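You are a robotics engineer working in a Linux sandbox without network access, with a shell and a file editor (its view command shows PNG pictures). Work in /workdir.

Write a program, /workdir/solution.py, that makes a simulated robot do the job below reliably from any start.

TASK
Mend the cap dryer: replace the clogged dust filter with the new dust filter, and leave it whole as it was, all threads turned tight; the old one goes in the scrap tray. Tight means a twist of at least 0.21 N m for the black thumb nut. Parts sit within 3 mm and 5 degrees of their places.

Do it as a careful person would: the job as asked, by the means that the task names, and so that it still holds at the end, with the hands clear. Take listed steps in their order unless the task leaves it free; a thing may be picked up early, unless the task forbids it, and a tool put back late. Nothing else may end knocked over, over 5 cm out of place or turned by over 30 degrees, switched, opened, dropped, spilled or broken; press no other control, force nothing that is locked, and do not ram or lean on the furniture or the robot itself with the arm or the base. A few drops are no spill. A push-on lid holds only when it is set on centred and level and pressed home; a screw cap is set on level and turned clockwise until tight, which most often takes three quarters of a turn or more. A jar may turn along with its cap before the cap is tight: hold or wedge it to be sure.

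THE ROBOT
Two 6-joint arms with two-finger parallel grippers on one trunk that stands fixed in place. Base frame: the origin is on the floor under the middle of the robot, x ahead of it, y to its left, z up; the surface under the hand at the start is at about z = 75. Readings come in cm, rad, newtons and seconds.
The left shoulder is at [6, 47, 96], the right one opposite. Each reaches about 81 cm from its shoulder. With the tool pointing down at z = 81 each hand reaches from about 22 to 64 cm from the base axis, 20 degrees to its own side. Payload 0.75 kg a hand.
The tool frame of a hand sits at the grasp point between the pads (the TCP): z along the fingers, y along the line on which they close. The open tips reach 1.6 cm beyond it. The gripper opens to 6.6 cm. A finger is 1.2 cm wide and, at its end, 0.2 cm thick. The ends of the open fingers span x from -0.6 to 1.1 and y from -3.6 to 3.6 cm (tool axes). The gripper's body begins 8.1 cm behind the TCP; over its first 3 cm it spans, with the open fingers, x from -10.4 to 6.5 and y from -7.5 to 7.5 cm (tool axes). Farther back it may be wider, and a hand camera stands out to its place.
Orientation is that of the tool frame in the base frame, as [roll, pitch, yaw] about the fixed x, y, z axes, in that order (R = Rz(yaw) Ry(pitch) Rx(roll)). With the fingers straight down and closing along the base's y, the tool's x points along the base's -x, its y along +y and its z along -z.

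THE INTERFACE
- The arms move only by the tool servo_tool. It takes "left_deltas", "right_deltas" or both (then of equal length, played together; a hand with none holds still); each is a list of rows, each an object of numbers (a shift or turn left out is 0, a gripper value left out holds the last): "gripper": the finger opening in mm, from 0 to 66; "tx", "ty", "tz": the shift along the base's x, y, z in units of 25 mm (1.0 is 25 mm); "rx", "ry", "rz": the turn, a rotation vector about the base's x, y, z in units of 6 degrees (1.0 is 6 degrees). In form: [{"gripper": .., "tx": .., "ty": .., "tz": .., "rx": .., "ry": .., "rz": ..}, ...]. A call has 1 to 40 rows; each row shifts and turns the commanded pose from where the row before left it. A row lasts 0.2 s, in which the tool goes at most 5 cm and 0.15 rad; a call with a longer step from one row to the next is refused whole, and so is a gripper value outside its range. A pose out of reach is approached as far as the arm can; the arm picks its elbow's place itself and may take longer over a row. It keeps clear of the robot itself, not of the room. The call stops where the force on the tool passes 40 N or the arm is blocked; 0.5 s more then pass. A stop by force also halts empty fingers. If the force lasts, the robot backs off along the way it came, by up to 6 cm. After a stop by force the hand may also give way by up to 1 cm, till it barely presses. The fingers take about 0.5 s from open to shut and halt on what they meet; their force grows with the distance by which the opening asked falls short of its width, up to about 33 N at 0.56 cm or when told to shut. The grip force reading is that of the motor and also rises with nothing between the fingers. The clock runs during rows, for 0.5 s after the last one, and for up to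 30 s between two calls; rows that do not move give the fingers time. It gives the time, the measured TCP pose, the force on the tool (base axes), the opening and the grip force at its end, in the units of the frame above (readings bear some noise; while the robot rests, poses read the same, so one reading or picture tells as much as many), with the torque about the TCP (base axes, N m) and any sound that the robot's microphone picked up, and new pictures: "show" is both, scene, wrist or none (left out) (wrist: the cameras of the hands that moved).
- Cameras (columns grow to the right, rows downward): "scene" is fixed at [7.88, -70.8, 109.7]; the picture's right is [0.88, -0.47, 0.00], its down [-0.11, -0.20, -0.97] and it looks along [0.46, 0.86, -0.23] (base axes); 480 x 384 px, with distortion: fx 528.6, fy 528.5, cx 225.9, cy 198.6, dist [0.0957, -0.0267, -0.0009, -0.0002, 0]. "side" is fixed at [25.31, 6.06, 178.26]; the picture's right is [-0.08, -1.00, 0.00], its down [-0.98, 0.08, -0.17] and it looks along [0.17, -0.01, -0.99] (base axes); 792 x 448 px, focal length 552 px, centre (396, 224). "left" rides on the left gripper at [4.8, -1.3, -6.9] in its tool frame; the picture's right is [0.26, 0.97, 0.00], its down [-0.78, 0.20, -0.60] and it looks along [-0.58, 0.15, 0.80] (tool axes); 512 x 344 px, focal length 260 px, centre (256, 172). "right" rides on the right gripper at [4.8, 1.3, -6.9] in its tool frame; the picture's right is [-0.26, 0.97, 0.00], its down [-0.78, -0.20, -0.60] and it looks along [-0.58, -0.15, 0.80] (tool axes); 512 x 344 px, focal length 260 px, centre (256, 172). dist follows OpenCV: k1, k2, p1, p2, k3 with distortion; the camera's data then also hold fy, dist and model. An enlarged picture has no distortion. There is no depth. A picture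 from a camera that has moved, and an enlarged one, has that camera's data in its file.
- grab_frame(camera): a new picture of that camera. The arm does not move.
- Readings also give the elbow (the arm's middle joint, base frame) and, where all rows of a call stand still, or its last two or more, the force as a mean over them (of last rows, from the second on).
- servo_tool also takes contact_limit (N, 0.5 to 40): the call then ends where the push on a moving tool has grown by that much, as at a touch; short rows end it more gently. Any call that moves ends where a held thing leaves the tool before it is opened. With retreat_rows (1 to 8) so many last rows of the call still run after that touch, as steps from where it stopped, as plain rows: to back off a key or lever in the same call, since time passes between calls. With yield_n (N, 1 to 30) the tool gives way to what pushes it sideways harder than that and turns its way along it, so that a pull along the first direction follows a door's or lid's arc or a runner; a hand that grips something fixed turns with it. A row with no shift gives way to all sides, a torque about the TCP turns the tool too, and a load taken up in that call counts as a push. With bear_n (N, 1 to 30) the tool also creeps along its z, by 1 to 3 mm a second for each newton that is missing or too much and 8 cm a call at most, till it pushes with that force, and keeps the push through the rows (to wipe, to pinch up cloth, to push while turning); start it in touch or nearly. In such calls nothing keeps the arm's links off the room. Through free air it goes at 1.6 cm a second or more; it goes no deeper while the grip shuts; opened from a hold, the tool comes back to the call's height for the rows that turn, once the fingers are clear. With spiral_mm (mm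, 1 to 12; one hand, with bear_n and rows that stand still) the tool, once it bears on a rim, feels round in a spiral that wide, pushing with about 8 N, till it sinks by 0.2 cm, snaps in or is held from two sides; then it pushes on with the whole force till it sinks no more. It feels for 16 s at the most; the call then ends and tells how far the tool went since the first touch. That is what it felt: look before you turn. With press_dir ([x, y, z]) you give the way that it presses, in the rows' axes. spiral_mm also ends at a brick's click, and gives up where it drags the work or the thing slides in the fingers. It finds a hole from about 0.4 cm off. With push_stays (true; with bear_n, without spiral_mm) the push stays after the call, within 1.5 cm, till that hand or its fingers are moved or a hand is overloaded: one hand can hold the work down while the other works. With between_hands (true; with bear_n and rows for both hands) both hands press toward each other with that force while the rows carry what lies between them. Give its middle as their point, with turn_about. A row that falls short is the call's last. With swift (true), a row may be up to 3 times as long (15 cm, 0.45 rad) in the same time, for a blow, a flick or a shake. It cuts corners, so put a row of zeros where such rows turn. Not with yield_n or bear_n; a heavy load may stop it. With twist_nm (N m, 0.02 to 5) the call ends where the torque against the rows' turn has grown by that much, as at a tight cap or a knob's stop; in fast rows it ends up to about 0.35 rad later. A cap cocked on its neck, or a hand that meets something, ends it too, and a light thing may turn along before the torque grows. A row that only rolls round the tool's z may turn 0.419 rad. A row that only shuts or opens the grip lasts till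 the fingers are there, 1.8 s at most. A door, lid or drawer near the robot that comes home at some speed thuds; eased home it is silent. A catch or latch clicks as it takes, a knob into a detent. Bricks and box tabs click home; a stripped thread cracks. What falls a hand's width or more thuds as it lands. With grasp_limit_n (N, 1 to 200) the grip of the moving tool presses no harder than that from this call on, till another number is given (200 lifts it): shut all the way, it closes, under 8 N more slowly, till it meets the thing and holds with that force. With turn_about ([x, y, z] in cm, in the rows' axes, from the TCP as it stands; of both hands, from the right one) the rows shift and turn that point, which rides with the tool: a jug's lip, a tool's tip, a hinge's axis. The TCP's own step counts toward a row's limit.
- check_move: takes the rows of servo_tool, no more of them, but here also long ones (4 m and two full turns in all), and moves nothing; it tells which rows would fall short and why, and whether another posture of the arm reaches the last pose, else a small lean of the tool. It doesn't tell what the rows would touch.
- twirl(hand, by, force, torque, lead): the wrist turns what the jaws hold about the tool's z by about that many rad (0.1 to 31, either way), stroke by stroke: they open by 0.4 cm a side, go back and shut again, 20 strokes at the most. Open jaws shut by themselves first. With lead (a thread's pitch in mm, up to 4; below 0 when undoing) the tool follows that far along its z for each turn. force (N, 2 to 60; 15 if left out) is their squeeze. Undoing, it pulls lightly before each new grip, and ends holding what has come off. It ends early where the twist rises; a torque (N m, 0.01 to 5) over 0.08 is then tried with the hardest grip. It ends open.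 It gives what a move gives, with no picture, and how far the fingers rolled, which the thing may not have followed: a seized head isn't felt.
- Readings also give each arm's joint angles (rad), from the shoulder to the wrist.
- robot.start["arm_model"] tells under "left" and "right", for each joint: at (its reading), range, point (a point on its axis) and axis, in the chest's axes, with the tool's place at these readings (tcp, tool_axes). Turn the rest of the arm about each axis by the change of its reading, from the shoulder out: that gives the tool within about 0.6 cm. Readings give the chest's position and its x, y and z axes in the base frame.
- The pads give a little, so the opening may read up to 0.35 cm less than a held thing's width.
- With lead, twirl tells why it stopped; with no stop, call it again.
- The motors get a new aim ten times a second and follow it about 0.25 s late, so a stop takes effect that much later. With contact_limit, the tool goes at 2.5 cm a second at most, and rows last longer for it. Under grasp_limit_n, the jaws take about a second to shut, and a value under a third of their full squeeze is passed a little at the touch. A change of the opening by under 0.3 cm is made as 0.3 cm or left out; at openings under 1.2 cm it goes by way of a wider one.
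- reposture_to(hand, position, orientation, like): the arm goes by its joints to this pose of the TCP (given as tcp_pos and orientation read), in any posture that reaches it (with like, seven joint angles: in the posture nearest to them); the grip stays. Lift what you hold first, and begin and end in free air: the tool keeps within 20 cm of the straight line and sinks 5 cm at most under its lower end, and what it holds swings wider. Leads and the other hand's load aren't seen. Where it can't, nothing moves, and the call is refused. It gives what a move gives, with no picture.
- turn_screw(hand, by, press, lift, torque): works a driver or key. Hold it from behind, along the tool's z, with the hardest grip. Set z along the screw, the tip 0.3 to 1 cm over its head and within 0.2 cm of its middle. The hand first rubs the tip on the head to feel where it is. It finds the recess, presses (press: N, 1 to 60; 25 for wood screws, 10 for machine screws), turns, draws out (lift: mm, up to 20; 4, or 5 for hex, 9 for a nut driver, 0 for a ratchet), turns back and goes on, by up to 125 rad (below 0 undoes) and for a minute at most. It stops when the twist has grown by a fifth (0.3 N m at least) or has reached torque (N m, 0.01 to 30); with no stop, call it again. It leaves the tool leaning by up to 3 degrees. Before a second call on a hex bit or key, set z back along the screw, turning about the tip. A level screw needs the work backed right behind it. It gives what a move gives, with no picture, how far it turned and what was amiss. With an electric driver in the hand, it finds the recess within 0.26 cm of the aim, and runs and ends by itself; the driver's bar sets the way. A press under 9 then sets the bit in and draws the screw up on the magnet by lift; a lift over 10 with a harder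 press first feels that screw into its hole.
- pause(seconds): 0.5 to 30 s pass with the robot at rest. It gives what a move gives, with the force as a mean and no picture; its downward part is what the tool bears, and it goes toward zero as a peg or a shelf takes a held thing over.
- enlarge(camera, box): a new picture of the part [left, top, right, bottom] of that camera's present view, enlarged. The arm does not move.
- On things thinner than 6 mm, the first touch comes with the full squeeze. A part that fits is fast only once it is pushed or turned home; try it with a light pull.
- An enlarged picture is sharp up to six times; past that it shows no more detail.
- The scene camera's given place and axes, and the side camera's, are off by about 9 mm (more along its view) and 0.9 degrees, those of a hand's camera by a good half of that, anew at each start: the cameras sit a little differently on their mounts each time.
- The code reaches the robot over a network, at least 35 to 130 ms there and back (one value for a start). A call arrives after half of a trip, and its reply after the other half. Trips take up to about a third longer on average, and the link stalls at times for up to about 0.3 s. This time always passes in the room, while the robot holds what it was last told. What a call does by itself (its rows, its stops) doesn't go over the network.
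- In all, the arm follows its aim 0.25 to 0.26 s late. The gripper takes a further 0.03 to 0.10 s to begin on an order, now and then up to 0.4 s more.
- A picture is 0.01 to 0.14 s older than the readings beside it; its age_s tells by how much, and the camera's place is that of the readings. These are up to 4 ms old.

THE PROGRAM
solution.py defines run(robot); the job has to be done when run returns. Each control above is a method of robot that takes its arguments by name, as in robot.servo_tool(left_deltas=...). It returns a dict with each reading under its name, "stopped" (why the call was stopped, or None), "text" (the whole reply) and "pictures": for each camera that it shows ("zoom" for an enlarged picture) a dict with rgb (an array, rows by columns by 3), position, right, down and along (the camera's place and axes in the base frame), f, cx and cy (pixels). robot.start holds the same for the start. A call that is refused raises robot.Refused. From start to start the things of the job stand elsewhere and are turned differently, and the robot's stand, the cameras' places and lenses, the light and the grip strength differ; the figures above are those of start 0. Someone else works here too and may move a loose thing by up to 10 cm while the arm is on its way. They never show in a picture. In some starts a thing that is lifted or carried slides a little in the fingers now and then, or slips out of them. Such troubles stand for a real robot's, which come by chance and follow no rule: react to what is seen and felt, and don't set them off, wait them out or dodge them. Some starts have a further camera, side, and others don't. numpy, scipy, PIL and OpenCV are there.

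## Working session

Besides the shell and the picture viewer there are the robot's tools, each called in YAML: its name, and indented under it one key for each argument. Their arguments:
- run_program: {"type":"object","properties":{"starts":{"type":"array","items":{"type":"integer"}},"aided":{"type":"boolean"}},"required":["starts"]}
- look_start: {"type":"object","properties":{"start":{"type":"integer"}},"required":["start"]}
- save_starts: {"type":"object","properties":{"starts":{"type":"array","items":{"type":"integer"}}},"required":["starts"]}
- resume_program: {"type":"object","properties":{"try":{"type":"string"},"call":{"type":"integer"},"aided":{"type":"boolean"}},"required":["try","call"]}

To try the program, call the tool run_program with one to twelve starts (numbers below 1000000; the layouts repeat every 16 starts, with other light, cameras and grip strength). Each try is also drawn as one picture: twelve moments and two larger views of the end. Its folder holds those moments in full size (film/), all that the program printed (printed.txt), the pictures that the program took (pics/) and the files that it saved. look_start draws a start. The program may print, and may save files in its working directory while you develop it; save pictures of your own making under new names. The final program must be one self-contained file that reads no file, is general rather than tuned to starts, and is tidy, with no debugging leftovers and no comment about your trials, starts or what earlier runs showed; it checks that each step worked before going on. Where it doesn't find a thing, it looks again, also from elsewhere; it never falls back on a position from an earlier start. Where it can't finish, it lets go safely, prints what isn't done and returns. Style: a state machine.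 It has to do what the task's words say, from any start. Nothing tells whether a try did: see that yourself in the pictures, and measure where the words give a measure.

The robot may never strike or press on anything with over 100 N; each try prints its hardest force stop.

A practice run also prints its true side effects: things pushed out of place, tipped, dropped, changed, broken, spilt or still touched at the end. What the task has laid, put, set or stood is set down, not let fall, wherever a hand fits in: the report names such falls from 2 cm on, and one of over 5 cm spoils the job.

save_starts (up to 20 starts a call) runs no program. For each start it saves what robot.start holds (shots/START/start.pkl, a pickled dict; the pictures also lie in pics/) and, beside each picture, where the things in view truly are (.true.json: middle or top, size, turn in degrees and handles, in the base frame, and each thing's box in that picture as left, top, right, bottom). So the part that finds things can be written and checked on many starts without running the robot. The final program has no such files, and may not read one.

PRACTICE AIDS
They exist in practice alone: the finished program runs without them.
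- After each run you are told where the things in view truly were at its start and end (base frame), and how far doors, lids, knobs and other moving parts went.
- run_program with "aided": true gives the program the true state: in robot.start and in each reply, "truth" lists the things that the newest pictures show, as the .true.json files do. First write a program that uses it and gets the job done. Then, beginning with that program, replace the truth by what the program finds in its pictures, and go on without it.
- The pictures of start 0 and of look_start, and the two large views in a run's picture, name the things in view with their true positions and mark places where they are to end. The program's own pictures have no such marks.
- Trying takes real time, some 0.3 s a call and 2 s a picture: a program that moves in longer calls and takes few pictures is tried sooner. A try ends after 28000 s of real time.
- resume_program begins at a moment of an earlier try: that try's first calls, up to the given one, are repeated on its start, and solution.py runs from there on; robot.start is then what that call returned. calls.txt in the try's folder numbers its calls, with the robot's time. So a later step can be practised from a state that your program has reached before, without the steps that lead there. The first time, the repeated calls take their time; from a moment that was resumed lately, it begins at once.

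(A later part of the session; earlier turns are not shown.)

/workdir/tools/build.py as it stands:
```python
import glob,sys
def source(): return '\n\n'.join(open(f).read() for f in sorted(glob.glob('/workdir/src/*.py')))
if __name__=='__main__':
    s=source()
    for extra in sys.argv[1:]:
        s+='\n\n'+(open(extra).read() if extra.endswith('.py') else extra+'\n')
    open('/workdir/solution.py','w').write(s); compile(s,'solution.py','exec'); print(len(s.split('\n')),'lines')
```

```bash
cd /workdir && cat src/b_solids.py; sed -n 60,106p src/a_math.py; cat src/e_chain.py; ls runs/051_start220 runs/051_start220/pics | head -20
```

```text
# ---------------------------------------------------------------- solids: their outlines and their distances


def line_samples(a, b, outward, step):
    """Rows of point, tangent and outward direction along a straight edge."""
    a, b = np.asarray(a, float), np.asarray(b, float)
    n = max(1, int(norm(b - a) / step))
    points = a + ((np.arange(n) + 0.5) / n)[:, None] * (b - a)
    return np.hstack([points, np.tile(np.r_[unit(b - a), outward], (n, 1))])


def stack(rows):
    return np.vstack(rows) if rows else np.zeros((0, 9))


def carried(T, rows):
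    return np.c_[apply(T, rows[:, :3]), rows[:, 3:6] @ T[:3, :3].T, rows[:, 6:] @ T[:3, :3].T]


def crosses_planes(normals, offsets, eye, points):
    """Whether the sight lines to the points pass through the convex region normals . x <= offsets."""
    room = offsets - normals @ eye
    rate = (points - eye) @ normals.T
    rate = np.where(np.abs(rate) < 1e-9, 1e-9, rate)
    reach = room / rate
    enter = np.where(rate < 0, reach, 0.0).max(axis=1)
    leave = np.where(rate > 0, reach, 1.0).min(axis=1)
    return np.maximum(enter, 0.0) < np.minimum(leave, 1.0)


def corner_distance(*beyond):
    """The signed distance from a solid, given how far a point lies beyond each pair of its faces."""
    return np.sqrt(sum(np.maximum(b, 0) ** 2 for b in beyond)) + np.minimum(np.maximum.reduce(beyond), 0)


class Convex:
    """A convex region that only hides things."""

    def __init__(self, planes):
        planes = np.array(planes, float)
        self.normals, self.offsets = planes[:, :3], planes[:, 3]

    def hides(self, eye, points, grow):
        return crosses_planes(self.normals, self.offsets + grow, eye, points)


class Box:
    """An upright box with rounded edges; with top_only, just the edges of its top show."""

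    def __init__(self, half_x, half_y, bottom, top, radius=0.0, x=0.0, y=0.0, top_only=False):
        self.middle = np.array([x, y, (bottom + top) / 2])
        self.half = np.array([half_x, half_y, (top - bottom) / 2])
        self.radius, self.top_only = radius, top_only

    def outline(self, eye, step):
        eye, core, rows, axes = eye - self.middle, self.half - self.radius, [], np.eye(3)
        for k, i, j in ((0, 1, 2), (1, 0, 2), (2, 0, 1)):
            for si, sj in ((-1, -1), (-1, 1), (1, -1), (1, 1)):
                if self.top_only and (k == 2 or sj < 0):
                    continue
                corner = self.middle + si * core[i] * axes[i] + sj * core[j] * axes[j]
                for a in self.grazing_angles(si * eye[i] - core[i], sj * eye[j] - core[j]):
                    out = si * math.cos(a) * axes[i] + sj * math.sin(a) * axes[j]
                    at = corner + self.radius * out
                    rows.append(line_samples(at - core[k] * axes[k], at + core[k] * axes[k], out, step))
        return stack(rows)

    def grazing_angles(self, u, v):
        """Where round an edge the sight lines from (u, v) graze it."""
        if not self.radius:
            return [0.0] if v > 0 else [math.pi / 2] if u > 0 else []
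        half = math.acos(min(1.0, self.radius / math.hypot(u, v)))
        return [a for a in (wrap(math.atan2(v, u) + s * half) for s in (-1, 1)) if 0 <= a <= math.pi / 2]

    def hides(self, eye, points, grow):
        half = self.half - 0.3 * self.radius + grow
        return crosses_planes(np.vstack([np.eye(3), -np.eye(3)]), np.r_[half, half],
                              eye - self.middle, points - self.middle)

    def distance(self, points):
        return corner_distance(*(np.abs(points[..., k] - self.middle[k]) - self.half[k] for k in range(3)))

    def skin(self):
        points = grid(*(span(-h, h, step) for h, step in zip(self.half, (1.7, 1.7, 3.0))))
        return self.middle + points[(np.abs(points) > self.half - 1e-6).any(axis=1)]


class Ring:
    """A level circle that hides nothing; with near_only, just its near half shows."""

    def __init__(self, radius, z, x=0.0, near_only=False):
        self.radius, self.middle, self.near_only = radius, np.array([x, 0.0, z]), near_only

    def outline(self, eye, step):
        a = around(max(16, int(2 * math.pi * self.radius / step)))
        out = np.c_[np.cos(a), np.sin(a), 0 * a]
        rows = np.c_[self.middle + self.radius * out, np.cross(UP, out), out]
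        return rows[out @ (eye - self.middle) >= self.radius] if self.near_only else rows

    def hides(self, eye, points, grow):
        return np.zeros(len(points), bool)


class Ribs:
    """So many round rods about the z axis, each through the (radius, z) corners."""

    def __init__(self, count, corners, radius):
        corners = apply(spin("z", around(count)), [(r, 0.0, z) for r, z in corners])
        self.starts, self.ways = corners[:, :-1].reshape(-1, 3), np.diff(corners, axis=1).reshape(-1, 3)
        self.radius = radius

    def outline(self, eye, step):
        count = math.ceil(np.linalg.norm(self.ways, axis=1).mean() / (2 * step))
        points = np.vstack([self.starts + (k + 0.5) / count * self.ways for k in range(count)])
        along = np.tile(unit(self.ways), (count, 1))
        out = unit(np.cross(along, eye - points))
        return np.vstack([np.c_[points + side * self.radius * out, along, side * out] for side in (-1, 1)])

    def hides(self, eye, points, grow):
        depth, rays, starts = np.linalg.norm(points - eye, axis=1), unit(points - eye), self.starts - eye
        start_depth, way_depth = rays @ starts.T, rays @ self.ways.T
        a = (self.ways ** 2).sum(axis=1) - way_depth ** 2
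        b = (starts * self.ways).sum(axis=1) - start_depth * way_depth
        share = np.clip(-b / np.maximum(a, 1e-9), 0, 1)
        apart = (starts ** 2).sum(axis=1) - start_depth ** 2 + share * (2 * b + share * a)
        nearer = start_depth + share * way_depth < depth[:, None] + self.radius
        return ((apart < (self.radius + grow) ** 2) & nearer).any(axis=1)


class Cylinder:
    """An upright cylinder; drawn names its edges that show: t(op), s(ides), b(ottom)."""

    def __init__(self, radius, bottom, top, x=0.0, drawn="tsb"):
        self.radius, self.bottom, self.top, self.x, self.drawn = radius, bottom, top, x, drawn

    def outline(self, eye, step):
        rows = [Ring(self.radius, z, self.x, key == "b").outline(eye, step)
                for key, z in (("t", self.top), ("b", self.bottom)) if key in self.drawn]
        away = math.hypot(eye[0] - self.x, eye[1])
        if "s" in self.drawn and away > 1.1 * self.radius:
            for side in (-1, 1):
                a = math.atan2(eye[1], eye[0] - self.x) + side * math.acos(self.radius / away)
                out = np.array([math.cos(a), math.sin(a), 0.0])
                foot = self.radius * out + (self.x, 0, 0)
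                rows.append(line_samples(foot + self.bottom * UP, foot + self.top * UP, out, step))
        return stack(rows)

    def hides(self, eye, points, grow):
        start, way = eye - (self.x, 0, 0), points - eye
        a = np.maximum((way[:, :2] ** 2).sum(axis=1), 1e-9)
        b = way[:, :2] @ start[:2]
        gap = b * b - a * (start[:2] @ start[:2] - (self.radius + grow) ** 2)
        root = np.sqrt(np.maximum(gap, 0))
        rise = np.where(np.abs(way[:, 2]) < 1e-9, 1e-9, way[:, 2])
        s0, s1 = (self.bottom - grow - start[2]) / rise, (self.top + grow - start[2]) / rise
        enter = np.maximum.reduce([(-b - root) / a, np.minimum(s0, s1), np.zeros(len(a))])
        leave = np.minimum.reduce([(-b + root) / a, np.maximum(s0, s1), np.ones(len(a))])
        return (gap > 0) & (enter < leave)

    def distance(self, points):
        return corner_distance(np.hypot(points[..., 0] - self.x, points[..., 1]) - self.radius,
                               np.abs(points[..., 2] - (self.top + self.bottom) / 2) - (self.top - self.bottom) / 2)

    def skin(self):
        a, z = grid(around(max(8, int(4 * self.radius))), span(self.bottom, self.top, 4.0)).T
        return np.c_[self.x + self.radius * np.cos(a), self.radius * np.sin(a), z]


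class Placed:
    """Solids at a pose, which together are a solid again."""

    def __init__(self, solids, T):
        self.solids, self.T, self.back = solids, T, inv(T)

    def outline(self, eye, step):
        return carried(self.T, stack([solid.outline(apply(self.back, eye), step) for solid in self.solids]))

    def hides(self, eye, points, grow):
        return hidden(self.solids, apply(self.back, eye), apply(self.back, points), grow)

    def distance(self, points):
        points = apply(self.back, points)
        return np.minimum.reduce([solid.distance(points) for solid in self.solids])


def hidden(solids, eye, points, grow):
    """Which points lie behind any of the solids."""
    mask = np.zeros(len(points), bool)
    for solid in solids:
        mask |= solid.hides(eye, points, grow)
    return mask
def nudged(T, twist):
    """T shifted by twist[:3] and turned about its own origin by twist[3:], both in the outer axes."""
    return pose(T[:3, 3] + twist[:3], cv2.Rodrigues(np.array(twist[3:], float))[0] @ T[:3, :3])


def twist_between(A, B):
    return np.r_[B[:3, 3] - A[:3, 3], Rotation.from_matrix(B[:3, :3] @ A[:3, :3].T).as_rotvec()]


def yaw_of(T):
    return np.arctan2(T[..., 1, 0], T[..., 0, 0])


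def tilt_of(T):
    return math.acos(min(1.0, max(-1.0, T[2, 2])))


def wrap(angle, period=2 * math.pi):
    return (angle + period / 2) % period - period / 2


def norm(v):
    return float(np.linalg.norm(v))


def unit(v):
    return v / np.maximum(np.linalg.norm(v, axis=-1, keepdims=True), 1e-9)


def skew(v):
    return np.array([[0, -v[2], v[1]], [v[2], 0, -v[0]], [-v[1], v[0], 0]])


def around(count):
    return 2 * math.pi * np.arange(count) / count


def grid(*axes):
    return np.stack(np.meshgrid(*axes, indexing="ij"), axis=-1).reshape(-1, len(axes))


def span(low, high, step):
    return np.linspace(low, high, math.ceil((high - low) / step) + 1)


def spread_of(*sigmas):
    return np.diag(np.array(sigmas, float) ** 2)
# ---------------------------------------------------------------- arm kinematics

MOVING = [0, 1, 3, 4, 5, 6]   # the entries of a seven-angle reading that are joints


class Chain:
    """A turret, two links and a spherical wrist. Angles and poses may come in arrays."""

    def __init__(self, model, chest):
        at, points = np.array(model["at"], float)[MOVING], np.array(model["point"], float)[MOVING]
        self.limits = np.array(model["range"], float)[MOVING]
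        self.sense = float(np.sign(model["axis"][0][2]))
        self.shoulder = points[1] + chest
        upper = points[2] - points[1]
        self.upper, self.fore, self.hand = norm(upper), norm(points[4] - points[2]), norm(model["tcp"] - points[4])
        self.crook = math.atan2((spin("z", -self.sense * at[0])[:3, :3] @ upper)[0], upper[2]) - at[1]

    def frames(self, q):
        """The poses of the turret, the elbow, the wrist and the tool."""
        turn, lift, fold, roll, pitch, twist = np.moveaxis(q, -1, 0)
        turret = shift(*self.shoulder) @ spin("z", self.sense * turn)
        elbow = turret @ spin("y", lift + self.crook) @ shift(z=self.upper) @ spin("y", fold - self.crook)
        wrist = elbow @ shift(z=self.fore) @ spin("z", self.sense * roll) @ spin("y", pitch)
        return turret, elbow, wrist, wrist @ spin("z", self.sense * twist) @ shift(z=self.hand)

    def forward(self, q):
        return self.frames(q)[3]

    def jacobian(self, q):
        turret, elbow, wrist, tool = self.frames(q)
        axes = np.array([self.sense * UP, turret[:3, 1], turret[:3, 1],
                         self.sense * elbow[:3, 2], wrist[:3, 1], self.sense * wrist[:3, 2]])
        points = np.array([frame[:3, 3] for frame in (turret, turret, elbow, wrist, wrist, wrist)])
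        return np.vstack([np.cross(axes, tool[:3, 3] - points).T, axes.T])

    def wrist_of(self, T):
        return T[..., :3, 3] - self.hand * T[..., :3, 2]

    def solve(self, T):
        """The elbow-up joint angles for T; the arm is stretched towards a pose that is too far."""
        x, y, z = np.moveaxis(self.wrist_of(T) - self.shoulder, -1, 0)
        a, b, turn = self.upper, self.fore, np.arctan2(y, x)
        fold = np.arccos(np.clip((x * x + y * y + z * z - a * a - b * b) / (2 * a * b), -1, 1))
        lift = np.arctan2(np.hypot(x, y), z) - np.arctan2(b * np.sin(fold), a + b * np.cos(fold))
        R = spin("y", -lift - fold) @ spin("z", -turn) @ T
        return np.stack([self.sense * turn, lift - self.crook, fold + self.crook,
                         self.sense * np.arctan2(R[..., 1, 2], R[..., 0, 2]), np.arccos(np.clip(R[..., 2, 2], -1, 1)),
                         self.sense * np.arctan2(R[..., 2, 1], -R[..., 2, 0])], axis=-1)

    def strain(self, q):
        """How awkward a posture is: 0 for an easy one, infinite near a joint's end or a singularity."""
        room = np.minimum(q - self.limits[:, 0], self.limits[:, 1] - q)
        spare = np.stack([room[..., 1], room[..., 2], 2 * room[..., 4], room[..., 5] - 0.1,
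                          q[..., 2] - self.crook - 0.1, q[..., 4] - 0.2, 1.5 - np.abs(q[..., 3])], axis=-1)
        return np.where((spare > 0.1).all(axis=-1), (8 * np.maximum(0.55 - spare, 0) ** 2).sum(axis=-1), np.inf)

    def path(self, start, goal, step):
        """Tool poses between two postures, at most step apart; the wrist goes straight and its joints evenly."""
        A, B = self.forward(start), self.forward(goal)
        change = np.abs(goal - start)
        turn = change[3:].max() + change[0] if change[5] > 1.2 else 1.1 * norm(twist_between(A, B)[3:])
        count = max(1, math.ceil(max(norm(B[:3, 3] - A[:3, 3]) / step, turn / 0.11)))
        share = np.arange(count + 1)[:, None] / count
        poses = self.forward(start + share * (goal - start))
        poses[:, :3, 3] += self.wrist_of(A) + share * (self.wrist_of(B) - self.wrist_of(A)) - self.wrist_of(poses)
        return poses
runs/051_start220:
calls.txt
film
film.png
pics
printed.txt
solution.py

runs/051_start220/pics:
000_left.json
000_left.png
000_right.json
000_right.png
000_scene.json
000_scene.png
000_side.json
000_side.png
008_left.json
008_left.png
012_left.json
```

```bash
cd /workdir && cp solution.py v/solution_051_pure.py && python3 tools/build.py dev/harness.py "STOP=lambda j: j.troubles>12" && df -h /workdir | tail -1 && du -sh runs
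```

```text
2405 lines
/dev/vda        252G   29G   53G  35% /
27G	runs
```

run_program:
  starts: [231,232,233,235,237,240,241,242,243,246,250,251]
  aided: false

```text
start 231: the program ran to its end; ended at 1988 s after 1056 calls; force stops 0; side effects: none; picture: runs/052_start231/film.png
truly, at the start (base frame, cm): dryer base middle [36.8, 8.6, 81.5], turned -94.0 degrees; dust filter middle [35.6, 27.6, 77.0], turned -3.0 degrees; air hood middle [36.8, 8.6, 88.0], turned -94.0 degrees; dome cage middle [36.8, 8.6, 93.1], turned -94.0 degrees; black thumb nut middle [37.4, 16.8, 82.5], turned -94.0 degrees; black thumb nut middle [36.2, 0.4, 82.5], turned -94.0 degrees; dryer scrap top [53.6, -20.1, 76.2], turned -90.0 degrees; cap dryer board middle [43.5, 4.4, 75.4], turned -90.0 degrees; scrap tray middle [53.6, -20.1, 77.0], turned -90.0 degrees; box lid middle [56.3, 50.8, 85.0], turned -88.0 degrees; baseball cap middle [59.4, 50.5, 82.4], its own corners [[46.5, 58.4, 78.8], [46.5, 44.1, 77.7], [67.3, 43.0, 81.0], [67.0, 56.6, 83.2]], 71% lying open; cap brush middle [50.9, -42.8, 76.6], turned -62.0 degrees
truly, at the end (base frame, cm): dryer base middle [36.6, 10.0, 81.5], turned -100.0 degrees; dust filter middle [36.6, 9.9, 82.5], turned 76.0 degrees; air hood middle [36.6, 9.8, 88.0], turned -100.0 degrees; dome cage middle [36.6, 9.8, 93.1], turned -99.0 degrees; black thumb nut middle [38.0, 18.0, 82.5], turned 150.0 degrees; black thumb nut middle [35.2, 1.9, 82.5], turned 88.0 degrees; clogged dust filter middle [54.1, -19.1, 77.4], turned 165.0 degrees; dryer scrap top [53.9, -19.7, 76.2], turned -90.0 degrees; box lid middle [56.3, 50.8, 85.0], turned -88.0 degrees; baseball cap middle [59.4, 50.5, 82.4], its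 own corners [[46.5, 58.4, 78.8], [46.5, 44.1, 77.7], [67.3, 43.0, 81.0], [67.0, 56.6, 83.2]], 71% lying open; cap brush middle [50.9, -42.8, 76.6], turned -62.0 degrees; baseball cap middle [57.2, 51.4, 79.9], its own corners [[42.3, 58.0, 76.5], [43.3, 43.0, 76.3], [64.3, 43.8, 76.5], [70.0, 60.7, 81.2]], 68% lying open; storage box middle [56.3, 50.8, 80.0], turned -88.0 degrees
truly, parts that move: lint roller roll turns from 0 (shut) to 360 (open) degrees: 0 at the start, 0 to 0 on the way, 0 at the end
    wrench () 0.16304805458446228
    wrench () 0.3051180516615226
    wrench () 0.3633695594370858
    wrench () 0.04579917325606464
    wrench () 0.3055584042959021
    wrench () 0.4211712664801954
1055 t=1982 real=1755 FINISH  
The new dust filter is in, the dryer is whole with both nuts tight, and the old filter is in the tray.

start 232: the program ran to its end; ended at 1969 s after 1150 calls; force stops 0; side effects: none; picture: runs/052_start232/film.png
truly, at the start (base frame, cm): dryer base middle [31.6, 0.7, 81.5], turned -90.0 degrees; dust filter middle [32.5, 28.5, 77.0], turned -135.0 degrees; air hood middle [31.6, 0.7, 88.0], turned -90.0 degrees; dome cage middle [31.6, 0.7, 93.1], turned -90.0 degrees; black thumb nut middle [31.6, 8.9, 82.5], turned -90.0 degrees; black thumb nut middle [31.5, -7.5, 82.5], turned -90.0 degrees; dryer scrap top [46.9, -16.6, 76.2], turned -91.0 degrees; cap dryer board middle [37.3, 8.1, 75.4], turned -91.0 degrees; scrap tray middle [46.9, -16.6, 77.0], turned -91.0 degrees; cap brush middle [45.9, -37.8, 76.6], turned -62.0 degrees; cap dryer leaflet middle [71.6, 11.1, 88.3], turned -101.0 degrees
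truly, at the end (base frame, cm): dryer base middle [31.4, 1.6, 81.5], turned -89.0 degrees; dust filter middle [31.4, 1.7, 82.5], turned -44.0 degrees; air hood middle [31.3, 1.7, 88.0], turned -90.0 degrees; dome cage middle [31.3, 1.6, 93.1], turned -90.0 degrees; black thumb nut middle [31.3, 9.8, 82.5], turned -77.0 degrees; black thumb nut middle [31.5, -6.6, 82.5], turned -81.0 degrees; clogged dust filter middle [46.9, -16.7, 77.4], turned -109.0 degrees; dryer scrap top [47.1, -16.3, 76.2], turned -91.0 degrees; box lid middle [51.3, 55.8, 85.0], turned -88.0 degrees; cap brush middle [45.9, -37.8, 76.6], turned -62.0 degrees; baseball cap middle [54.4, 55.4, 82.4], its own corners [[41.5, 63.4, 78.8], [41.5, 49.1, 77.7], [62.3, 48.0, 81.0], [62.0, 61.6, 83.2]], 71% lying open; baseball cap middle [52.2, 56.4, 79.9], its own corners [[37.3, 63.0, 76.5], [38.3, 48.0, 76.3], [59.3, 48.8, 76.5], [65.0, 65.7, 81.2]], 68% lying open; baseball cap middle [51.9, 56.4, 79.6], its own corners [[38.3, 63.6, 75.6], [38.9, 48.2, 75.6], [59.7, 50.3, 76.4], [59.8, 63.9, 76.6]], 70% lying open; lint roller roll middle [47.2, -55.7, 77.6], turned to 0.0 degrees (shut 0.0, open 360.0); storage box middle [51.3, 55.8, 80.0], turned -88.0 degrees; lint roller middle [46.5, -60.8, 77.6], turned 82.0 degrees
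truly, parts that move: lint roller roll turns from 0 (shut) to 360 (open) degrees: 0 at the start, 0 to 0 on the way, 0 at the end
    wrench () 0.06599274159618182
    wrench () 0.10409877047756635
    wrench () 0.04726026460292843
    wrench () 0.1259923659515322
    wrench () 0.0894645695499025
    wrench () 0.35798046800784
    wrench () 0.44085579509827
    wrench () 0.17908082595325028
    wrench () 0.37769495713020496
    wrench () 0.40172621238954587
1149 t=1961 real=1791 FINISH  
The new dust filter is in, the dryer is whole with both nuts tight, and the old filter is in the tray.

start 233: the program ran to its end; ended at 2117 s after 1242 calls; force stops 0; side effects: none; picture: runs/052_start233/film.png
truly, at the start (base frame, cm): dryer base middle [39.5, 6.2, 81.5], turned -127.0 degrees; dust filter middle [32.3, 31.1, 77.0], turned -166.0 degrees; air hood middle [39.5, 6.2, 88.0], turned -127.0 degrees; dome cage middle [39.5, 6.2, 93.1], turned -127.0 degrees; black thumb nut middle [44.4, 12.7, 82.5], turned -127.0 degrees; black thumb nut middle [34.6, -0.4, 82.5], turned -127.0 degrees; dryer scrap top [53.6, -19.2, 76.2], turned -88.0 degrees; scrap tray middle [53.6, -19.2, 77.0], turned -88.0 degrees; cap dryer board middle [42.8, 5.0, 75.4], turned -88.0 degrees; cap brush middle [50.9, -42.8, 76.6], turned -62.0 degrees
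truly, at the end (base frame, cm): dryer base middle [39.0, 5.6, 81.5], turned -124.0 degrees; dust filter middle [39.0, 5.6, 82.5], turned -113.0 degrees; air hood middle [39.1, 5.6, 88.0], turned -124.0 degrees; dome cage middle [39.1, 5.6, 93.1], turned -124.0 degrees; black thumb nut middle [43.6, 12.3, 82.5], turned -176.0 degrees; black thumb nut middle [34.4, -1.2, 82.5], turned -176.0 degrees; clogged dust filter middle [54.2, -19.2, 77.4], turned -165.0 degrees; dryer scrap top [54.1, -19.4, 76.2], turned -89.0 degrees; box lid middle [56.3, 50.8, 85.0], turned -88.0 degrees; cap brush middle [50.9, -42.8, 76.6], turned -62.0 degrees; baseball cap middle [59.4, 50.4, 82.4], its own corners [[46.5, 58.4, 78.8], [46.5, 44.1, 77.7], [67.3, 43.0, 81.0], [67.0, 56.6, 83.2]], 71% lying open; baseball cap middle [57.2, 51.4, 79.9], its own corners [[42.3, 58.0, 76.5], [43.3, 43.0, 76.3], [64.3, 43.8, 76.5], [70.0, 60.7, 81.2]], 68% lying open; storage box middle [56.3, 50.8, 80.0], turned -88.0 degrees; lint roller roll middle [52.2, -60.7, 77.6], turned to 0.0 degrees (shut 0.0, open 360.0)
truly, parts that move: lint roller roll turns from 0 (shut) to 360 (open) degrees: 0 at the start, 0 to 0 on the way, 0 at the end
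    wrench () 0.07866662882015152
    wrench () 0.09003427347609859
    wrench () 0.13055052880678739
    wrench () 0.34189412440805567
    wrench () 0.36686341594570393
    wrench () 0.14940849297914677
    wrench () 0.09624092848816757
    wrench () 0.044414585343668586
    wrench () 0.07937540462332218
    wrench () 0.3796739655481086
    wrench () 0.39630822818276185
1241 t=2109 real=1913 FINISH  
The new dust filter is in, the dryer is whole with both nuts tight, and the old filter is in the tray.

start 235: the program ran to its end; ended at 2139 s after 1266 calls; force stops 0; side effects: none; picture: runs/052_start235/film.png
truly, at the start (base frame, cm): dryer base middle [52.2, 16.4, 81.5], turned -113.0 degrees; dust filter middle [37.3, 21.3, 77.0], turned -90.0 degrees; air hood middle [52.2, 16.4, 88.0], turned -113.0 degrees; dome cage middle [52.2, 16.4, 93.1], turned -113.0 degrees; black thumb nut middle [55.4, 23.9, 82.5], turned -113.0 degrees; black thumb nut middle [49.0, 8.9, 82.5], turned -113.0 degrees; dryer scrap top [54.7, -15.7, 76.2], turned -159.0 degrees; cap dryer board middle [47.2, 1.3, 75.4], turned -90.0 degrees; scrap tray middle [54.7, -15.7, 77.0], turned -159.0 degrees; box lid middle [61.3, 50.8, 85.0], turned -88.0 degrees; baseball cap middle [64.4, 50.4, 82.4], its own corners [[51.5, 58.4, 78.8], [51.5, 44.1, 77.7], [72.3, 43.0, 81.0], [72.0, 56.6, 83.2]], 71% lying open
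truly, at the end (base frame, cm): dryer base middle [51.4, 17.2, 81.5], turned -105.0 degrees; dust filter middle [51.4, 17.2, 82.5], turned -9.0 degrees; air hood middle [51.4, 17.1, 88.0], turned -105.0 degrees; dome cage middle [51.3, 17.1, 93.1], turned -105.0 degrees; black thumb nut middle [53.6, 25.1, 82.5], turned 96.0 degrees; black thumb nut middle [49.2, 9.3, 82.5], turned 164.0 degrees; clogged dust filter middle [54.7, -15.4, 77.4], turned -98.0 degrees; dryer scrap top [55.4, -16.0, 76.2], turned -160.0 degrees; box lid middle [61.3, 50.8, 85.0], turned -88.0 degrees; baseball cap middle [64.4, 50.4, 82.4], its own corners [[51.5, 58.4, 78.8], [51.5, 44.1, 77.7], [72.3, 43.0, 81.0], [72.0, 56.6, 83.2]], 71% lying open; cap brush middle [55.9, -42.8, 76.6], turned -62.0 degrees
449 t=856 real=861 RECOVER charcoal filter !!!!!! stopped in row 7 (left hand): the held thing left the tool; the commanded pose is now the measured one
    wrench () 0.053584262029304094
    wrench () 0.03093113764106748
    wrench () 0.0867664846533953
    wrench () 0.3700297418922048
    wrench () 0.3659640532297386
    wrench () 0.002060764228588495
    wrench () 0.2522305164892864
    wrench () 0.3745398738143618
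    wrench () 0.38499154489303244
1265 t=2135 real=1965 FINISH  
The new dust filter is in, the dryer is whole with both nuts tight, and the old filter is in the tray.

start 237: the program ran to its end; ended at 2014 s after 1113 calls; force stops 0; side effects: none; picture: runs/052_start237/film.png
truly, at the start (base frame, cm): dryer base middle [42.2, 27.9, 81.5], turned -61.0 degrees; dust filter middle [27.1, 30.6, 77.0], turned -89.0 degrees; air hood middle [42.2, 27.9, 88.0], turned -61.0 degrees; dome cage middle [42.2, 27.9, 93.1], turned -61.0 degrees; black thumb nut middle [38.2, 35.0, 82.5], turned -61.0 degrees; black thumb nut middle [46.2, 20.7, 82.5], turned -61.0 degrees; dryer scrap top [45.0, -6.3, 76.2], turned -20.0 degrees; cap dryer board middle [37.4, 10.7, 75.4], turned -89.0 degrees; scrap tray middle [45.0, -6.3, 77.0], turned -20.0 degrees; box lid middle [51.3, 60.8, 85.0], turned -88.0 degrees; baseball cap middle [54.4, 60.4, 82.4], its own corners [[41.5, 68.4, 78.8], [41.5, 54.1, 77.7], [62.3, 53.0, 81.0], [62.0, 66.6, 83.2]], 71% lying open; baseball cap middle [52.2, 61.4, 79.9], its own corners [[37.3, 68.0, 76.5], [38.3, 53.0, 76.3], [59.3, 53.8, 76.5], [65.0, 70.7, 81.2]], 68% lying open; storage box middle [51.3, 60.8, 80.0], turned -88.0 degrees
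truly, at the end (base frame, cm): dryer base middle [41.1, 29.2, 81.5], turned -61.0 degrees; dust filter middle [41.1, 29.3, 82.5], turned 26.0 degrees; air hood middle [41.1, 29.2, 88.0], turned -62.0 degrees; dome cage middle [41.0, 29.1, 93.1], turned -62.0 degrees; black thumb nut middle [37.1, 36.4, 82.5], turned -108.0 degrees; black thumb nut middle [45.0, 22.1, 82.5], turned 139.0 degrees; clogged dust filter middle [45.4, -6.1, 77.4], turned 158.0 degrees; dryer scrap top [45.0, -6.2, 76.2], turned -20.0 degrees; box lid middle [51.3, 60.8, 85.0], turned -88.0 degrees; lint roller roll middle [47.2, -50.7, 77.6], turned to 0.0 degrees (shut 0.0, open 360.0); cap brush middle [45.9, -32.8, 76.6], turned -62.0 degrees; baseball cap middle [54.4, 60.4, 82.4], its own corners [[41.5, 68.4, 78.8], [41.5, 54.1, 77.7], [62.3, 53.0, 81.0], [62.0, 66.6, 83.2]], 71% lying open; lint roller middle [46.5, -55.8, 77.6], turned 82.0 degrees; baseball cap middle [52.2, 61.4, 79.9], its own corners [[37.3, 68.0, 76.5], [38.3, 53.0, 76.3], [59.3, 53.8, 76.5], [65.0, 70.7, 81.2]], 68% lying open; storage box middle [51.3, 60.8, 80.0], turned -88.0 degrees
truly, parts that move: lint roller roll turns from 0 (shut) to 360 (open) degrees: 0 at the start, 0 to 0 on the way, 0 at the end
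441 t=877 real=800 RECOVER clogged dust filter !!!!!! the tray isn't where it was
455 t=895 real=811 RECOVER clogged dust filter !!!!!! the tray isn't where it was
469 t=913 real=824 RECOVER clogged dust filter !!!!!! the tray isn't where it was
    wrench () 0.146066088234159
    wrench () 0.3963366131040367
    wrench () 0.4068655318121942
    wrench () 0.05599557634337528
    wrench () 0.36827799180468757
    wrench () 0.40637033997624333
1112 t=2010 real=1733 FINISH  
The new dust filter is in, the dryer is whole with both nuts tight, and the old filter is in the tray.

start 240: the program ran to its end; ended at 2076 s after 1236 calls; force stops 0; side effects: none; picture: runs/052_start240/film.png
truly, at the start (base frame, cm): dryer base middle [44.8, 5.8, 81.5], turned -51.0 degrees; dust filter middle [35.2, 32.6, 77.0], turned 12.0 degrees; air hood middle [44.8, 5.8, 88.0], turned -51.0 degrees; dome cage middle [44.8, 5.8, 93.1], turned -51.0 degrees; black thumb nut middle [39.6, 12.2, 82.5], turned -51.0 degrees; black thumb nut middle [50.0, -0.5, 82.5], turned -51.0 degrees; dryer scrap top [55.1, -19.8, 76.2], turned -90.0 degrees; cap dryer board middle [45.0, 4.7, 75.4], turned -90.0 degrees; scrap tray middle [55.1, -19.8, 77.0], turned -90.0 degrees
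truly, at the end (base frame, cm): dryer base middle [44.9, 3.8, 81.5], turned -63.0 degrees; dust filter middle [44.8, 3.8, 82.5], turned 130.0 degrees; air hood middle [44.9, 3.9, 88.0], turned -62.0 degrees; dome cage middle [45.0, 3.9, 93.1], turned -63.0 degrees; black thumb nut middle [41.1, 11.1, 82.5], turned -14.0 degrees; black thumb nut middle [48.6, -3.5, 82.5], turned 26.0 degrees; clogged dust filter middle [55.5, -19.5, 77.4], turned -149.0 degrees; dryer scrap top [55.3, -19.2, 76.2], turned -89.0 degrees; box lid middle [61.3, 55.8, 85.0], turned -88.0 degrees; cap brush middle [55.9, -37.8, 76.6], turned -62.0 degrees
truly, parts that move: lint roller roll turns from 0 (shut) to 360 (open) degrees: 0 at the start, 0 to 0 on the way, 0 at the end
602 t=1058 real=970 RECOVER charcoal filter !!!!!! the charcoal filter isn't where it was
    wrench () 0.18582113999625519
    wrench () 0.43222624221575434
    wrench () 0.5173748401003397
    wrench () 0.07393880958773422
    wrench () 0.10542000249677858
    wrench () 0.13974055165750981
    wrench () 0.3719334876402768
    wrench () 0.38712911251171245
1235 t=2070 real=1874 FINISH  
The new dust filter is in, the dryer is whole with both nuts tight, and the old filter is in the tray.

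start 241: the program ran to its end; ended at 639 s after 277 calls; force stops 0; side effects: none; picture: runs/052_start241/film.png
truly, at the start (base frame, cm): dryer base middle [45.5, 12.4, 81.5], turned -84.0 degrees; dust filter middle [31.6, 27.0, 77.0], turned -139.0 degrees; air hood middle [45.5, 12.4, 88.0], turned -84.0 degrees; dome cage middle [45.5, 12.4, 93.1], turned -84.0 degrees; black thumb nut middle [44.7, 20.6, 82.5], turned -84.0 degrees; black thumb nut middle [46.3, 4.3, 82.5], turned -84.0 degrees; dryer scrap top [50.3, -24.3, 76.2], turned -90.0 degrees; cap dryer board middle [40.1, 0.1, 75.4], turned -90.0 degrees; scrap tray middle [50.3, -24.3, 77.0], turned -90.0 degrees; box lid middle [56.3, 50.8, 85.0], turned -88.0 degrees; cap dryer leaflet middle [73.0, -7.7, 88.3], turned -85.0 degrees; baseball cap middle [59.4, 50.5, 82.4], its own corners [[46.5, 58.4, 78.8], [46.5, 44.1, 77.7], [67.3, 43.0, 81.0], [67.0, 56.6, 83.2]], 71% lying open; baseball cap middle [57.2, 51.4, 79.9], its own corners [[42.3, 58.0, 76.5], [43.3, 43.0, 76.3], [64.3, 43.8, 76.5], [70.0, 60.7, 81.2]], 68% lying open; storage box middle [56.3, 50.8, 80.0], turned -88.0 degrees
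truly, at the end (base frame, cm): dryer base middle [45.9, 11.6, 81.5], turned -82.0 degrees; dust filter middle [31.8, 26.9, 77.0], turned -139.0 degrees; air hood middle [45.9, 11.6, 88.0], turned -82.0 degrees; dome cage middle [29.3, 7.5, 79.7], turned -105.0 degrees; black thumb nut middle [44.8, 19.7, 82.5], turned -82.0 degrees; black thumb nut middle [48.2, 3.6, 83.1], turned 109.0 degrees; dryer scrap top [50.4, -24.3, 76.2], turned -89.0 degrees; box lid middle [56.3, 50.8, 85.0], turned -88.0 degrees; baseball cap middle [59.4, 50.5, 82.4], its own corners [[46.5, 58.4, 78.8], [46.5, 44.1, 77.7], [67.3, 43.0, 81.0], [67.0, 56.6, 83.2]], 71% lying open; cap brush middle [50.9, -42.8, 76.6], turned -62.0 degrees; baseball cap middle [57.2, 51.4, 79.9], its own corners [[42.3, 58.0, 76.5], [43.3, 43.0, 76.3], [64.3, 43.8, 76.5], [70.0, 60.7, 81.2]], 68% lying open; baseball cap middle [56.9, 51.4, 79.6], its own corners [[43.3, 58.6, 75.6], [43.9, 43.2, 75.6], [64.7, 45.3, 76.4], [64.8, 58.9, 76.6]], 70% lying open; storage box middle [56.3, 50.8, 80.0], turned -88.0 degrees
truly, parts that move: lint roller roll turns from 0 (shut) to 360 (open) degrees: 0 at the start, 0 to 0 on the way, 0 at the end; spray bottle trigger turns from 0 (shut) to 20 (open) degrees: -0 at the start, -0 to -0 on the way, -0 at the end
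130 t=270 real=303 RECOVER first thumb nut !!!!!! the first thumb nut doesn't turn
204 t=466 real=466 RECOVER first thumb nut !!!!!! the first thumb nut doesn't show on its stud
274 t=628 real=632 GIVE_UP first thumb nut !!!!!! the first thumb nut can't be found
274 t=628 real=632 GIVE_UP first thumb nut !!!!!! the first thumb nut can't be found
Stopped, because the first thumb nut can't be found. Not done: first thumb nut to the board; second thumb nut to the board; air hood to the board; filter guard to the board; charcoal filter to the board; clogged dust filter to the tray; new dust filter to the dryer; charcoal filter to the dryer; fil

start 242: the program ran to its end; ended at 2333 s after 1416 calls; force stops 0; side effects: none; picture: runs/052_start242/film.png
truly, at the start (base frame, cm): dryer base middle [48.3, 7.7, 81.5], turned -88.0 degrees; dust filter middle [34.9, 30.7, 77.0], turned 142.0 degrees; air hood middle [48.3, 7.7, 88.0], turned -88.0 degrees; dome cage middle [48.3, 7.7, 93.1], turned -88.0 degrees; black thumb nut middle [48.0, 15.9, 82.5], turned -88.0 degrees; black thumb nut middle [48.6, -0.5, 82.5], turned -88.0 degrees; dryer scrap top [51.2, -14.7, 76.2], turned -91.0 degrees; scrap tray middle [51.2, -14.7, 77.0], turned -91.0 degrees; cap dryer board middle [41.5, 9.9, 75.4], turned -91.0 degrees; cap brush middle [50.9, -32.8, 76.6], turned -62.0 degrees
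truly, at the end (base frame, cm): dryer base middle [47.4, 7.1, 81.5], turned -88.0 degrees; dust filter middle [47.5, 7.1, 82.5], turned -127.0 degrees; air hood middle [47.4, 7.2, 88.0], turned -87.0 degrees; dome cage middle [47.3, 7.3, 93.1], turned -87.0 degrees; black thumb nut middle [47.1, 15.3, 82.5], turned -38.0 degrees; black thumb nut middle [47.8, -1.1, 82.5], turned -173.0 degrees; clogged dust filter middle [51.3, -14.1, 77.4], turned 166.0 degrees; dryer scrap top [51.6, -14.0, 76.2], turned -91.0 degrees; cap brush middle [50.9, -32.8, 76.6], turned -62.0 degrees; lint roller roll middle [52.2, -50.7, 77.6], turned to 0.0 degrees (shut 0.0, open 360.0); box lid middle [56.3, 60.8, 85.0], turned -88.0 degrees; lint roller middle [51.5, -55.8, 77.6], turned 82.0 degrees; baseball cap middle [59.4, 60.5, 82.4], its own corners [[46.5, 68.4, 78.8], [46.5, 54.1, 77.7], [67.3, 53.0, 81.0], [67.0, 66.6, 83.2]], 71% lying open
truly, parts that move: lint roller roll turns from 0 (shut) to 360 (open) degrees: 0 at the start, 0 to 0 on the way, 0 at the end
828 t=1350 real=1265 RECOVER filter guard !!!!!! the filter guard isn't where it was
    wrench () 0.11411814769763609
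    wrench () 0.1919190411263278
    wrench () 0.41834452521675314
    wrench () 0.39816610493939464
    wrench () 0.07118899536017073
    wrench () 0.13613825956798611
    wrench () 0.3767135654606465
    wrench () 0.3683068062497201
1415 t=2325 real=2087 FINISH  
The new dust filter is in, the dryer is whole with both nuts tight, and the old filter is in the tray.

start 243: the program ran to its end; ended at 2011 s after 1181 calls; force stops 0; side effects: none; picture: runs/052_start243/film.png
truly, at the start (base frame, cm): dryer base middle [36.7, -8.9, 81.5], turned -98.0 degrees; dust filter middle [36.0, 21.9, 77.0], turned 78.0 degrees; air hood middle [36.7, -8.9, 88.0], turned -98.0 degrees; dome cage middle [36.7, -8.9, 93.1], turned -98.0 degrees; black thumb nut middle [37.8, -0.8, 82.5], turned -98.0 degrees; black thumb nut middle [35.5, -17.0, 82.5], turned -98.0 degrees; dryer scrap top [53.5, -27.2, 76.2], turned -89.0 degrees; cap dryer board middle [43.1, -2.8, 75.4], turned -89.0 degrees; scrap tray middle [53.5, -27.2, 77.0], turned -89.0 degrees; cap brush middle [50.9, -47.8, 76.6], turned -62.0 degrees; lint roller roll middle [52.2, -65.7, 77.6], turned to 0.0 degrees (shut 0.0, open 360.0); cap dryer leaflet middle [76.0, 1.5, 88.3], turned -84.0 degrees
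truly, at the end (base frame, cm): dryer base middle [36.0, -9.1, 81.5], turned -99.0 degrees; dust filter middle [36.0, -9.1, 82.5], turned 158.0 degrees; air hood middle [35.9, -9.2, 88.0], turned -99.0 degrees; dome cage middle [35.8, -9.2, 93.1], turned -99.0 degrees; black thumb nut middle [37.3, -1.0, 82.5], turned 25.0 degrees; black thumb nut middle [34.8, -17.2, 82.5], turned -107.0 degrees; clogged dust filter middle [53.6, -27.2, 77.4], turned 13.0 degrees; dryer scrap top [53.8, -26.9, 76.2], turned -89.0 degrees; box lid middle [56.3, 45.8, 85.0], turned -88.0 degrees; baseball cap middle [59.4, 45.5, 82.4], its own corners [[46.5, 53.4, 78.8], [46.5, 39.1, 77.7], [67.3, 38.0, 81.0], [67.0, 51.6, 83.2]], 71% lying open; baseball cap middle [57.2, 46.4, 79.9], its own corners [[42.3, 53.0, 76.5], [43.3, 38.0, 76.3], [64.3, 38.8, 76.5], [70.0, 55.7, 81.2]], 68% lying open; cap brush middle [50.9, -47.8, 76.6], turned -62.0 degrees; storage box middle [56.3, 45.8, 80.0], turned -88.0 degrees
truly, parts that move: lint roller roll turns from 0 (shut) to 360 (open) degrees: 0 at the start, 0 to 0 on the way, 0 at the end
    wrench () 0.35894669047775507
    wrench () 0.4666303408467922
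    wrench () 0.1331069895207775
    wrench () 0.21422960895625365
    wrench () 0.3680717499899362
    wrench () 0.35415788578891993
1180 t=2007 real=1871 FINISH  
The new dust filter is in, the dryer is whole with both nuts tight, and the old filter is in the tray.

start 246: the program ran to its end; ended at 2345 s after 1480 calls; force stops 0; side effects: none; picture: runs/052_start246/film.png
truly, at the start (base frame, cm): dryer base middle [49.4, 9.4, 81.5], turned -95.0 degrees; dust filter middle [42.6, 28.6, 77.0], turned 171.0 degrees; air hood middle [49.4, 9.4, 88.0], turned -95.0 degrees; dome cage middle [49.4, 9.4, 93.1], turned -95.0 degrees; black thumb nut middle [50.0, 17.5, 82.5], turned -95.0 degrees; black thumb nut middle [48.7, 1.2, 82.5], turned -95.0 degrees; dryer scrap top [50.9, -20.0, 76.2], turned -91.0 degrees; cap dryer board middle [41.4, 4.7, 75.4], turned -91.0 degrees; scrap tray middle [50.9, -20.0, 77.0], turned -91.0 degrees; box lid middle [56.3, 50.8, 85.0], turned -88.0 degrees; baseball cap middle [59.4, 50.5, 82.4], its own corners [[46.5, 58.4, 78.8], [46.5, 44.1, 77.7], [67.3, 43.0, 81.0], [67.0, 56.6, 83.2]], 71% lying open; baseball cap middle [57.2, 51.4, 79.9], its own corners [[42.3, 58.0, 76.5], [43.3, 43.0, 76.3], [64.3, 43.8, 76.5], [70.0, 60.7, 81.2]], 68% lying open; baseball cap middle [56.9, 51.4, 79.6], its own corners [[43.3, 58.6, 75.6], [43.9, 43.2, 75.6], [64.7, 45.3, 76.4], [64.8, 58.9, 76.6]], 70% lying open; storage box middle [56.3, 50.8, 80.0], turned -88.0 degrees; cap brush middle [50.9, -42.8, 76.6], turned -62.0 degrees
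truly, at the end (base frame, cm): dryer base middle [48.1, 9.3, 81.5], turned -101.0 degrees; dust filter middle [48.1, 9.3, 82.5], turned -111.0 degrees; air hood middle [48.2, 9.1, 88.0], turned -101.0 degrees; dome cage middle [48.1, 9.3, 93.1], turned -100.0 degrees; black thumb nut middle [49.7, 17.3, 82.5], turned -64.0 degrees; black thumb nut middle [46.6, 1.2, 82.5], turned -69.0 degrees; clogged dust filter middle [51.9, -18.8, 77.4], turned 154.0 degrees; dryer scrap top [51.5, -19.3, 76.2], turned -91.0 degrees; box lid middle [56.3, 50.8, 85.0], turned -88.0 degrees; cap brush middle [50.9, -42.8, 76.6], turned -62.0 degrees; baseball cap middle [59.4, 50.5, 82.4], its own corners [[46.5, 58.4, 78.8], [46.5, 44.1, 77.7], [67.3, 43.0, 81.0], [67.0, 56.6, 83.2]], 71% lying open; baseball cap middle [57.2, 51.4, 79.9], its own corners [[42.3, 58.0, 76.5], [43.3, 43.0, 76.3], [64.3, 43.8, 76.5], [70.0, 60.7, 81.2]], 68% lying open; storage box middle [56.3, 50.8, 80.0], turned -88.0 degrees
truly, parts that move: lint roller roll turns from 0 (shut) to 360 (open) degrees: 0 at the start, 0 to 0 on the way, 0 at the end
109 t=220 real=253 RECOVER first thumb nut !!!!!! the first thumb nut doesn't show on its stud
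    wrench () 0.10786002740119238
    wrench () 0.141082650093034
    wrench () 0.38417678785501175
    wrench () 0.37335342995945053
    wrench () 0.16259040032504152
    wrench () 0.3818561651358461
    wrench () 0.21168148015799992
    wrench () 0.2806844974303503
1479 t=2338 real=2152 FINISH  
The new dust filter is in, the dryer is whole with both nuts tight, and the old filter is in the tray.

start 250: the program ran to its end; ended at 2179 s after 1273 calls; force stops 0; side effects: none; picture: runs/052_start250/film.png
truly, at the start (base frame, cm): dryer base middle [43.3, 1.8, 81.5], turned -44.0 degrees; dust filter middle [37.1, 26.8, 77.0], turned -113.0 degrees; air hood middle [43.3, 1.8, 88.0], turned -44.0 degrees; dome cage middle [43.3, 1.8, 93.1], turned -44.0 degrees; black thumb nut middle [37.3, 7.4, 82.5], turned -44.0 degrees; black thumb nut middle [49.2, -3.9, 82.5], turned -44.0 degrees; dryer scrap top [54.3, -18.9, 76.2], turned -91.0 degrees; cap dryer board middle [44.5, 5.7, 75.4], turned -91.0 degrees; scrap tray middle [54.3, -18.9, 77.0], turned -91.0 degrees
truly, at the end (base frame, cm): dryer base middle [43.6, 0.6, 81.5], turned -49.0 degrees; dust filter middle [43.6, 0.6, 82.5], turned 18.0 degrees; air hood middle [43.6, 0.5, 88.0], turned -49.0 degrees; dome cage middle [43.5, 0.6, 93.1], turned -49.0 degrees; black thumb nut middle [38.3, 6.8, 82.5], turned 130.0 degrees; black thumb nut middle [49.0, -5.6, 82.5], turned -109.0 degrees; clogged dust filter middle [54.7, -18.9, 77.4], turned -75.0 degrees; dryer scrap top [55.0, -18.6, 76.2], turned -90.0 degrees; box lid middle [61.3, 55.8, 85.0], turned -88.0 degrees
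truly, parts that move: lint roller roll turns from 0 (shut) to 360 (open) degrees: 0 at the start, 0 to 0 on the way, 0 at the end
153 t=330 real=341 RECOVER first thumb nut !!!!!! stopped in row 2 (right hand): the held thing left the tool; the commanded pose is now the measured one
    wrench () 0.16877951646023628
    wrench () 0.3174136511919455
    wrench () 0.4590246402365229
    wrench () 0.15758075913351904
    wrench () 0.3676385229401187
    wrench () 0.4179060835362747
1272 t=2172 real=1862 FINISH  
The new dust filter is in, the dryer is whole with both nuts tight, and the old filter is in the tray.

start 251: the program ran to its end; ended at 2065 s after 1268 calls; force stops 0; side effects: none; picture: runs/052_start251/film.png
truly, at the start (base frame, cm): dryer base middle [52.2, 16.4, 81.5], turned -113.0 degrees; dust filter middle [37.3, 21.3, 77.0], turned -90.0 degrees; air hood middle [52.2, 16.4, 88.0], turned -113.0 degrees; dome cage middle [52.2, 16.4, 93.1], turned -113.0 degrees; black thumb nut middle [55.4, 23.9, 82.5], turned -113.0 degrees; black thumb nut middle [49.0, 8.9, 82.5], turned -113.0 degrees; dryer scrap top [54.7, -15.7, 76.2], turned -159.0 degrees; cap dryer board middle [47.2, 1.3, 75.4], turned -90.0 degrees; scrap tray middle [54.7, -15.7, 77.0], turned -159.0 degrees; box lid middle [61.3, 50.8, 85.0], turned -88.0 degrees; baseball cap middle [64.4, 50.4, 82.4], its own corners [[51.5, 58.4, 78.8], [51.5, 44.1, 77.7], [72.3, 43.0, 81.0], [72.0, 56.6, 83.2]], 71% lying open; baseball cap middle [62.2, 51.4, 79.9], its own corners [[47.3, 58.0, 76.5], [48.3, 43.0, 76.3], [69.3, 43.8, 76.5], [75.0, 60.7, 81.2]], 68% lying open; storage box middle [61.3, 50.8, 80.0], turned -88.0 degrees
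truly, at the end (base frame, cm): dryer base middle [51.2, 16.9, 81.5], turned -109.0 degrees; dust filter middle [51.2, 16.9, 82.5], turned -18.0 degrees; air hood middle [51.2, 16.8, 88.0], turned -109.0 degrees; dome cage middle [51.3, 16.8, 93.1], turned -109.0 degrees; black thumb nut middle [53.8, 24.6, 82.5], turned -119.0 degrees; black thumb nut middle [48.6, 9.1, 82.5], turned -115.0 degrees; clogged dust filter middle [55.5, -15.9, 77.4], turned 97.0 degrees; dryer scrap top [55.3, -15.9, 76.2], turned -159.0 degrees; box lid middle [61.3, 50.8, 85.0], turned -88.0 degrees; cap brush middle [55.9, -42.8, 76.6], turned -62.0 degrees; baseball cap middle [64.4, 50.4, 82.4], its own corners [[51.5, 58.4, 78.8], [51.5, 44.1, 77.7], [72.3, 43.0, 81.0], [72.0, 56.6, 83.2]], 71% lying open; baseball cap middle [62.2, 51.4, 79.9], its own corners [[47.3, 58.0, 76.5], [48.3, 43.0, 76.3], [69.3, 43.8, 76.5], [75.0, 60.7, 81.2]], 68% lying open
    wrench () 0.045928734603586555
    wrench () 0.058572049510746904
    wrench () 0.04680090506559871
    wrench () 0.05723235520685295
    wrench () 0.03798060648842519
    wrench () 0.031509983887470894
    wrench () 0.16869730689798818
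    wrench () 0.40408613060530985
    wrench () 0.39638684205618535
    wrench () 0.002175114991256402
    wrench () 0.23473190891372236
    wrench () 0.4194279020797466
    wrench () 0.4772014816598227
1267 t=2059 real=1857 FINISH  
The new dust filter is in, the dryer is whole with both nuts tight, and the old filter is in the tray.
```

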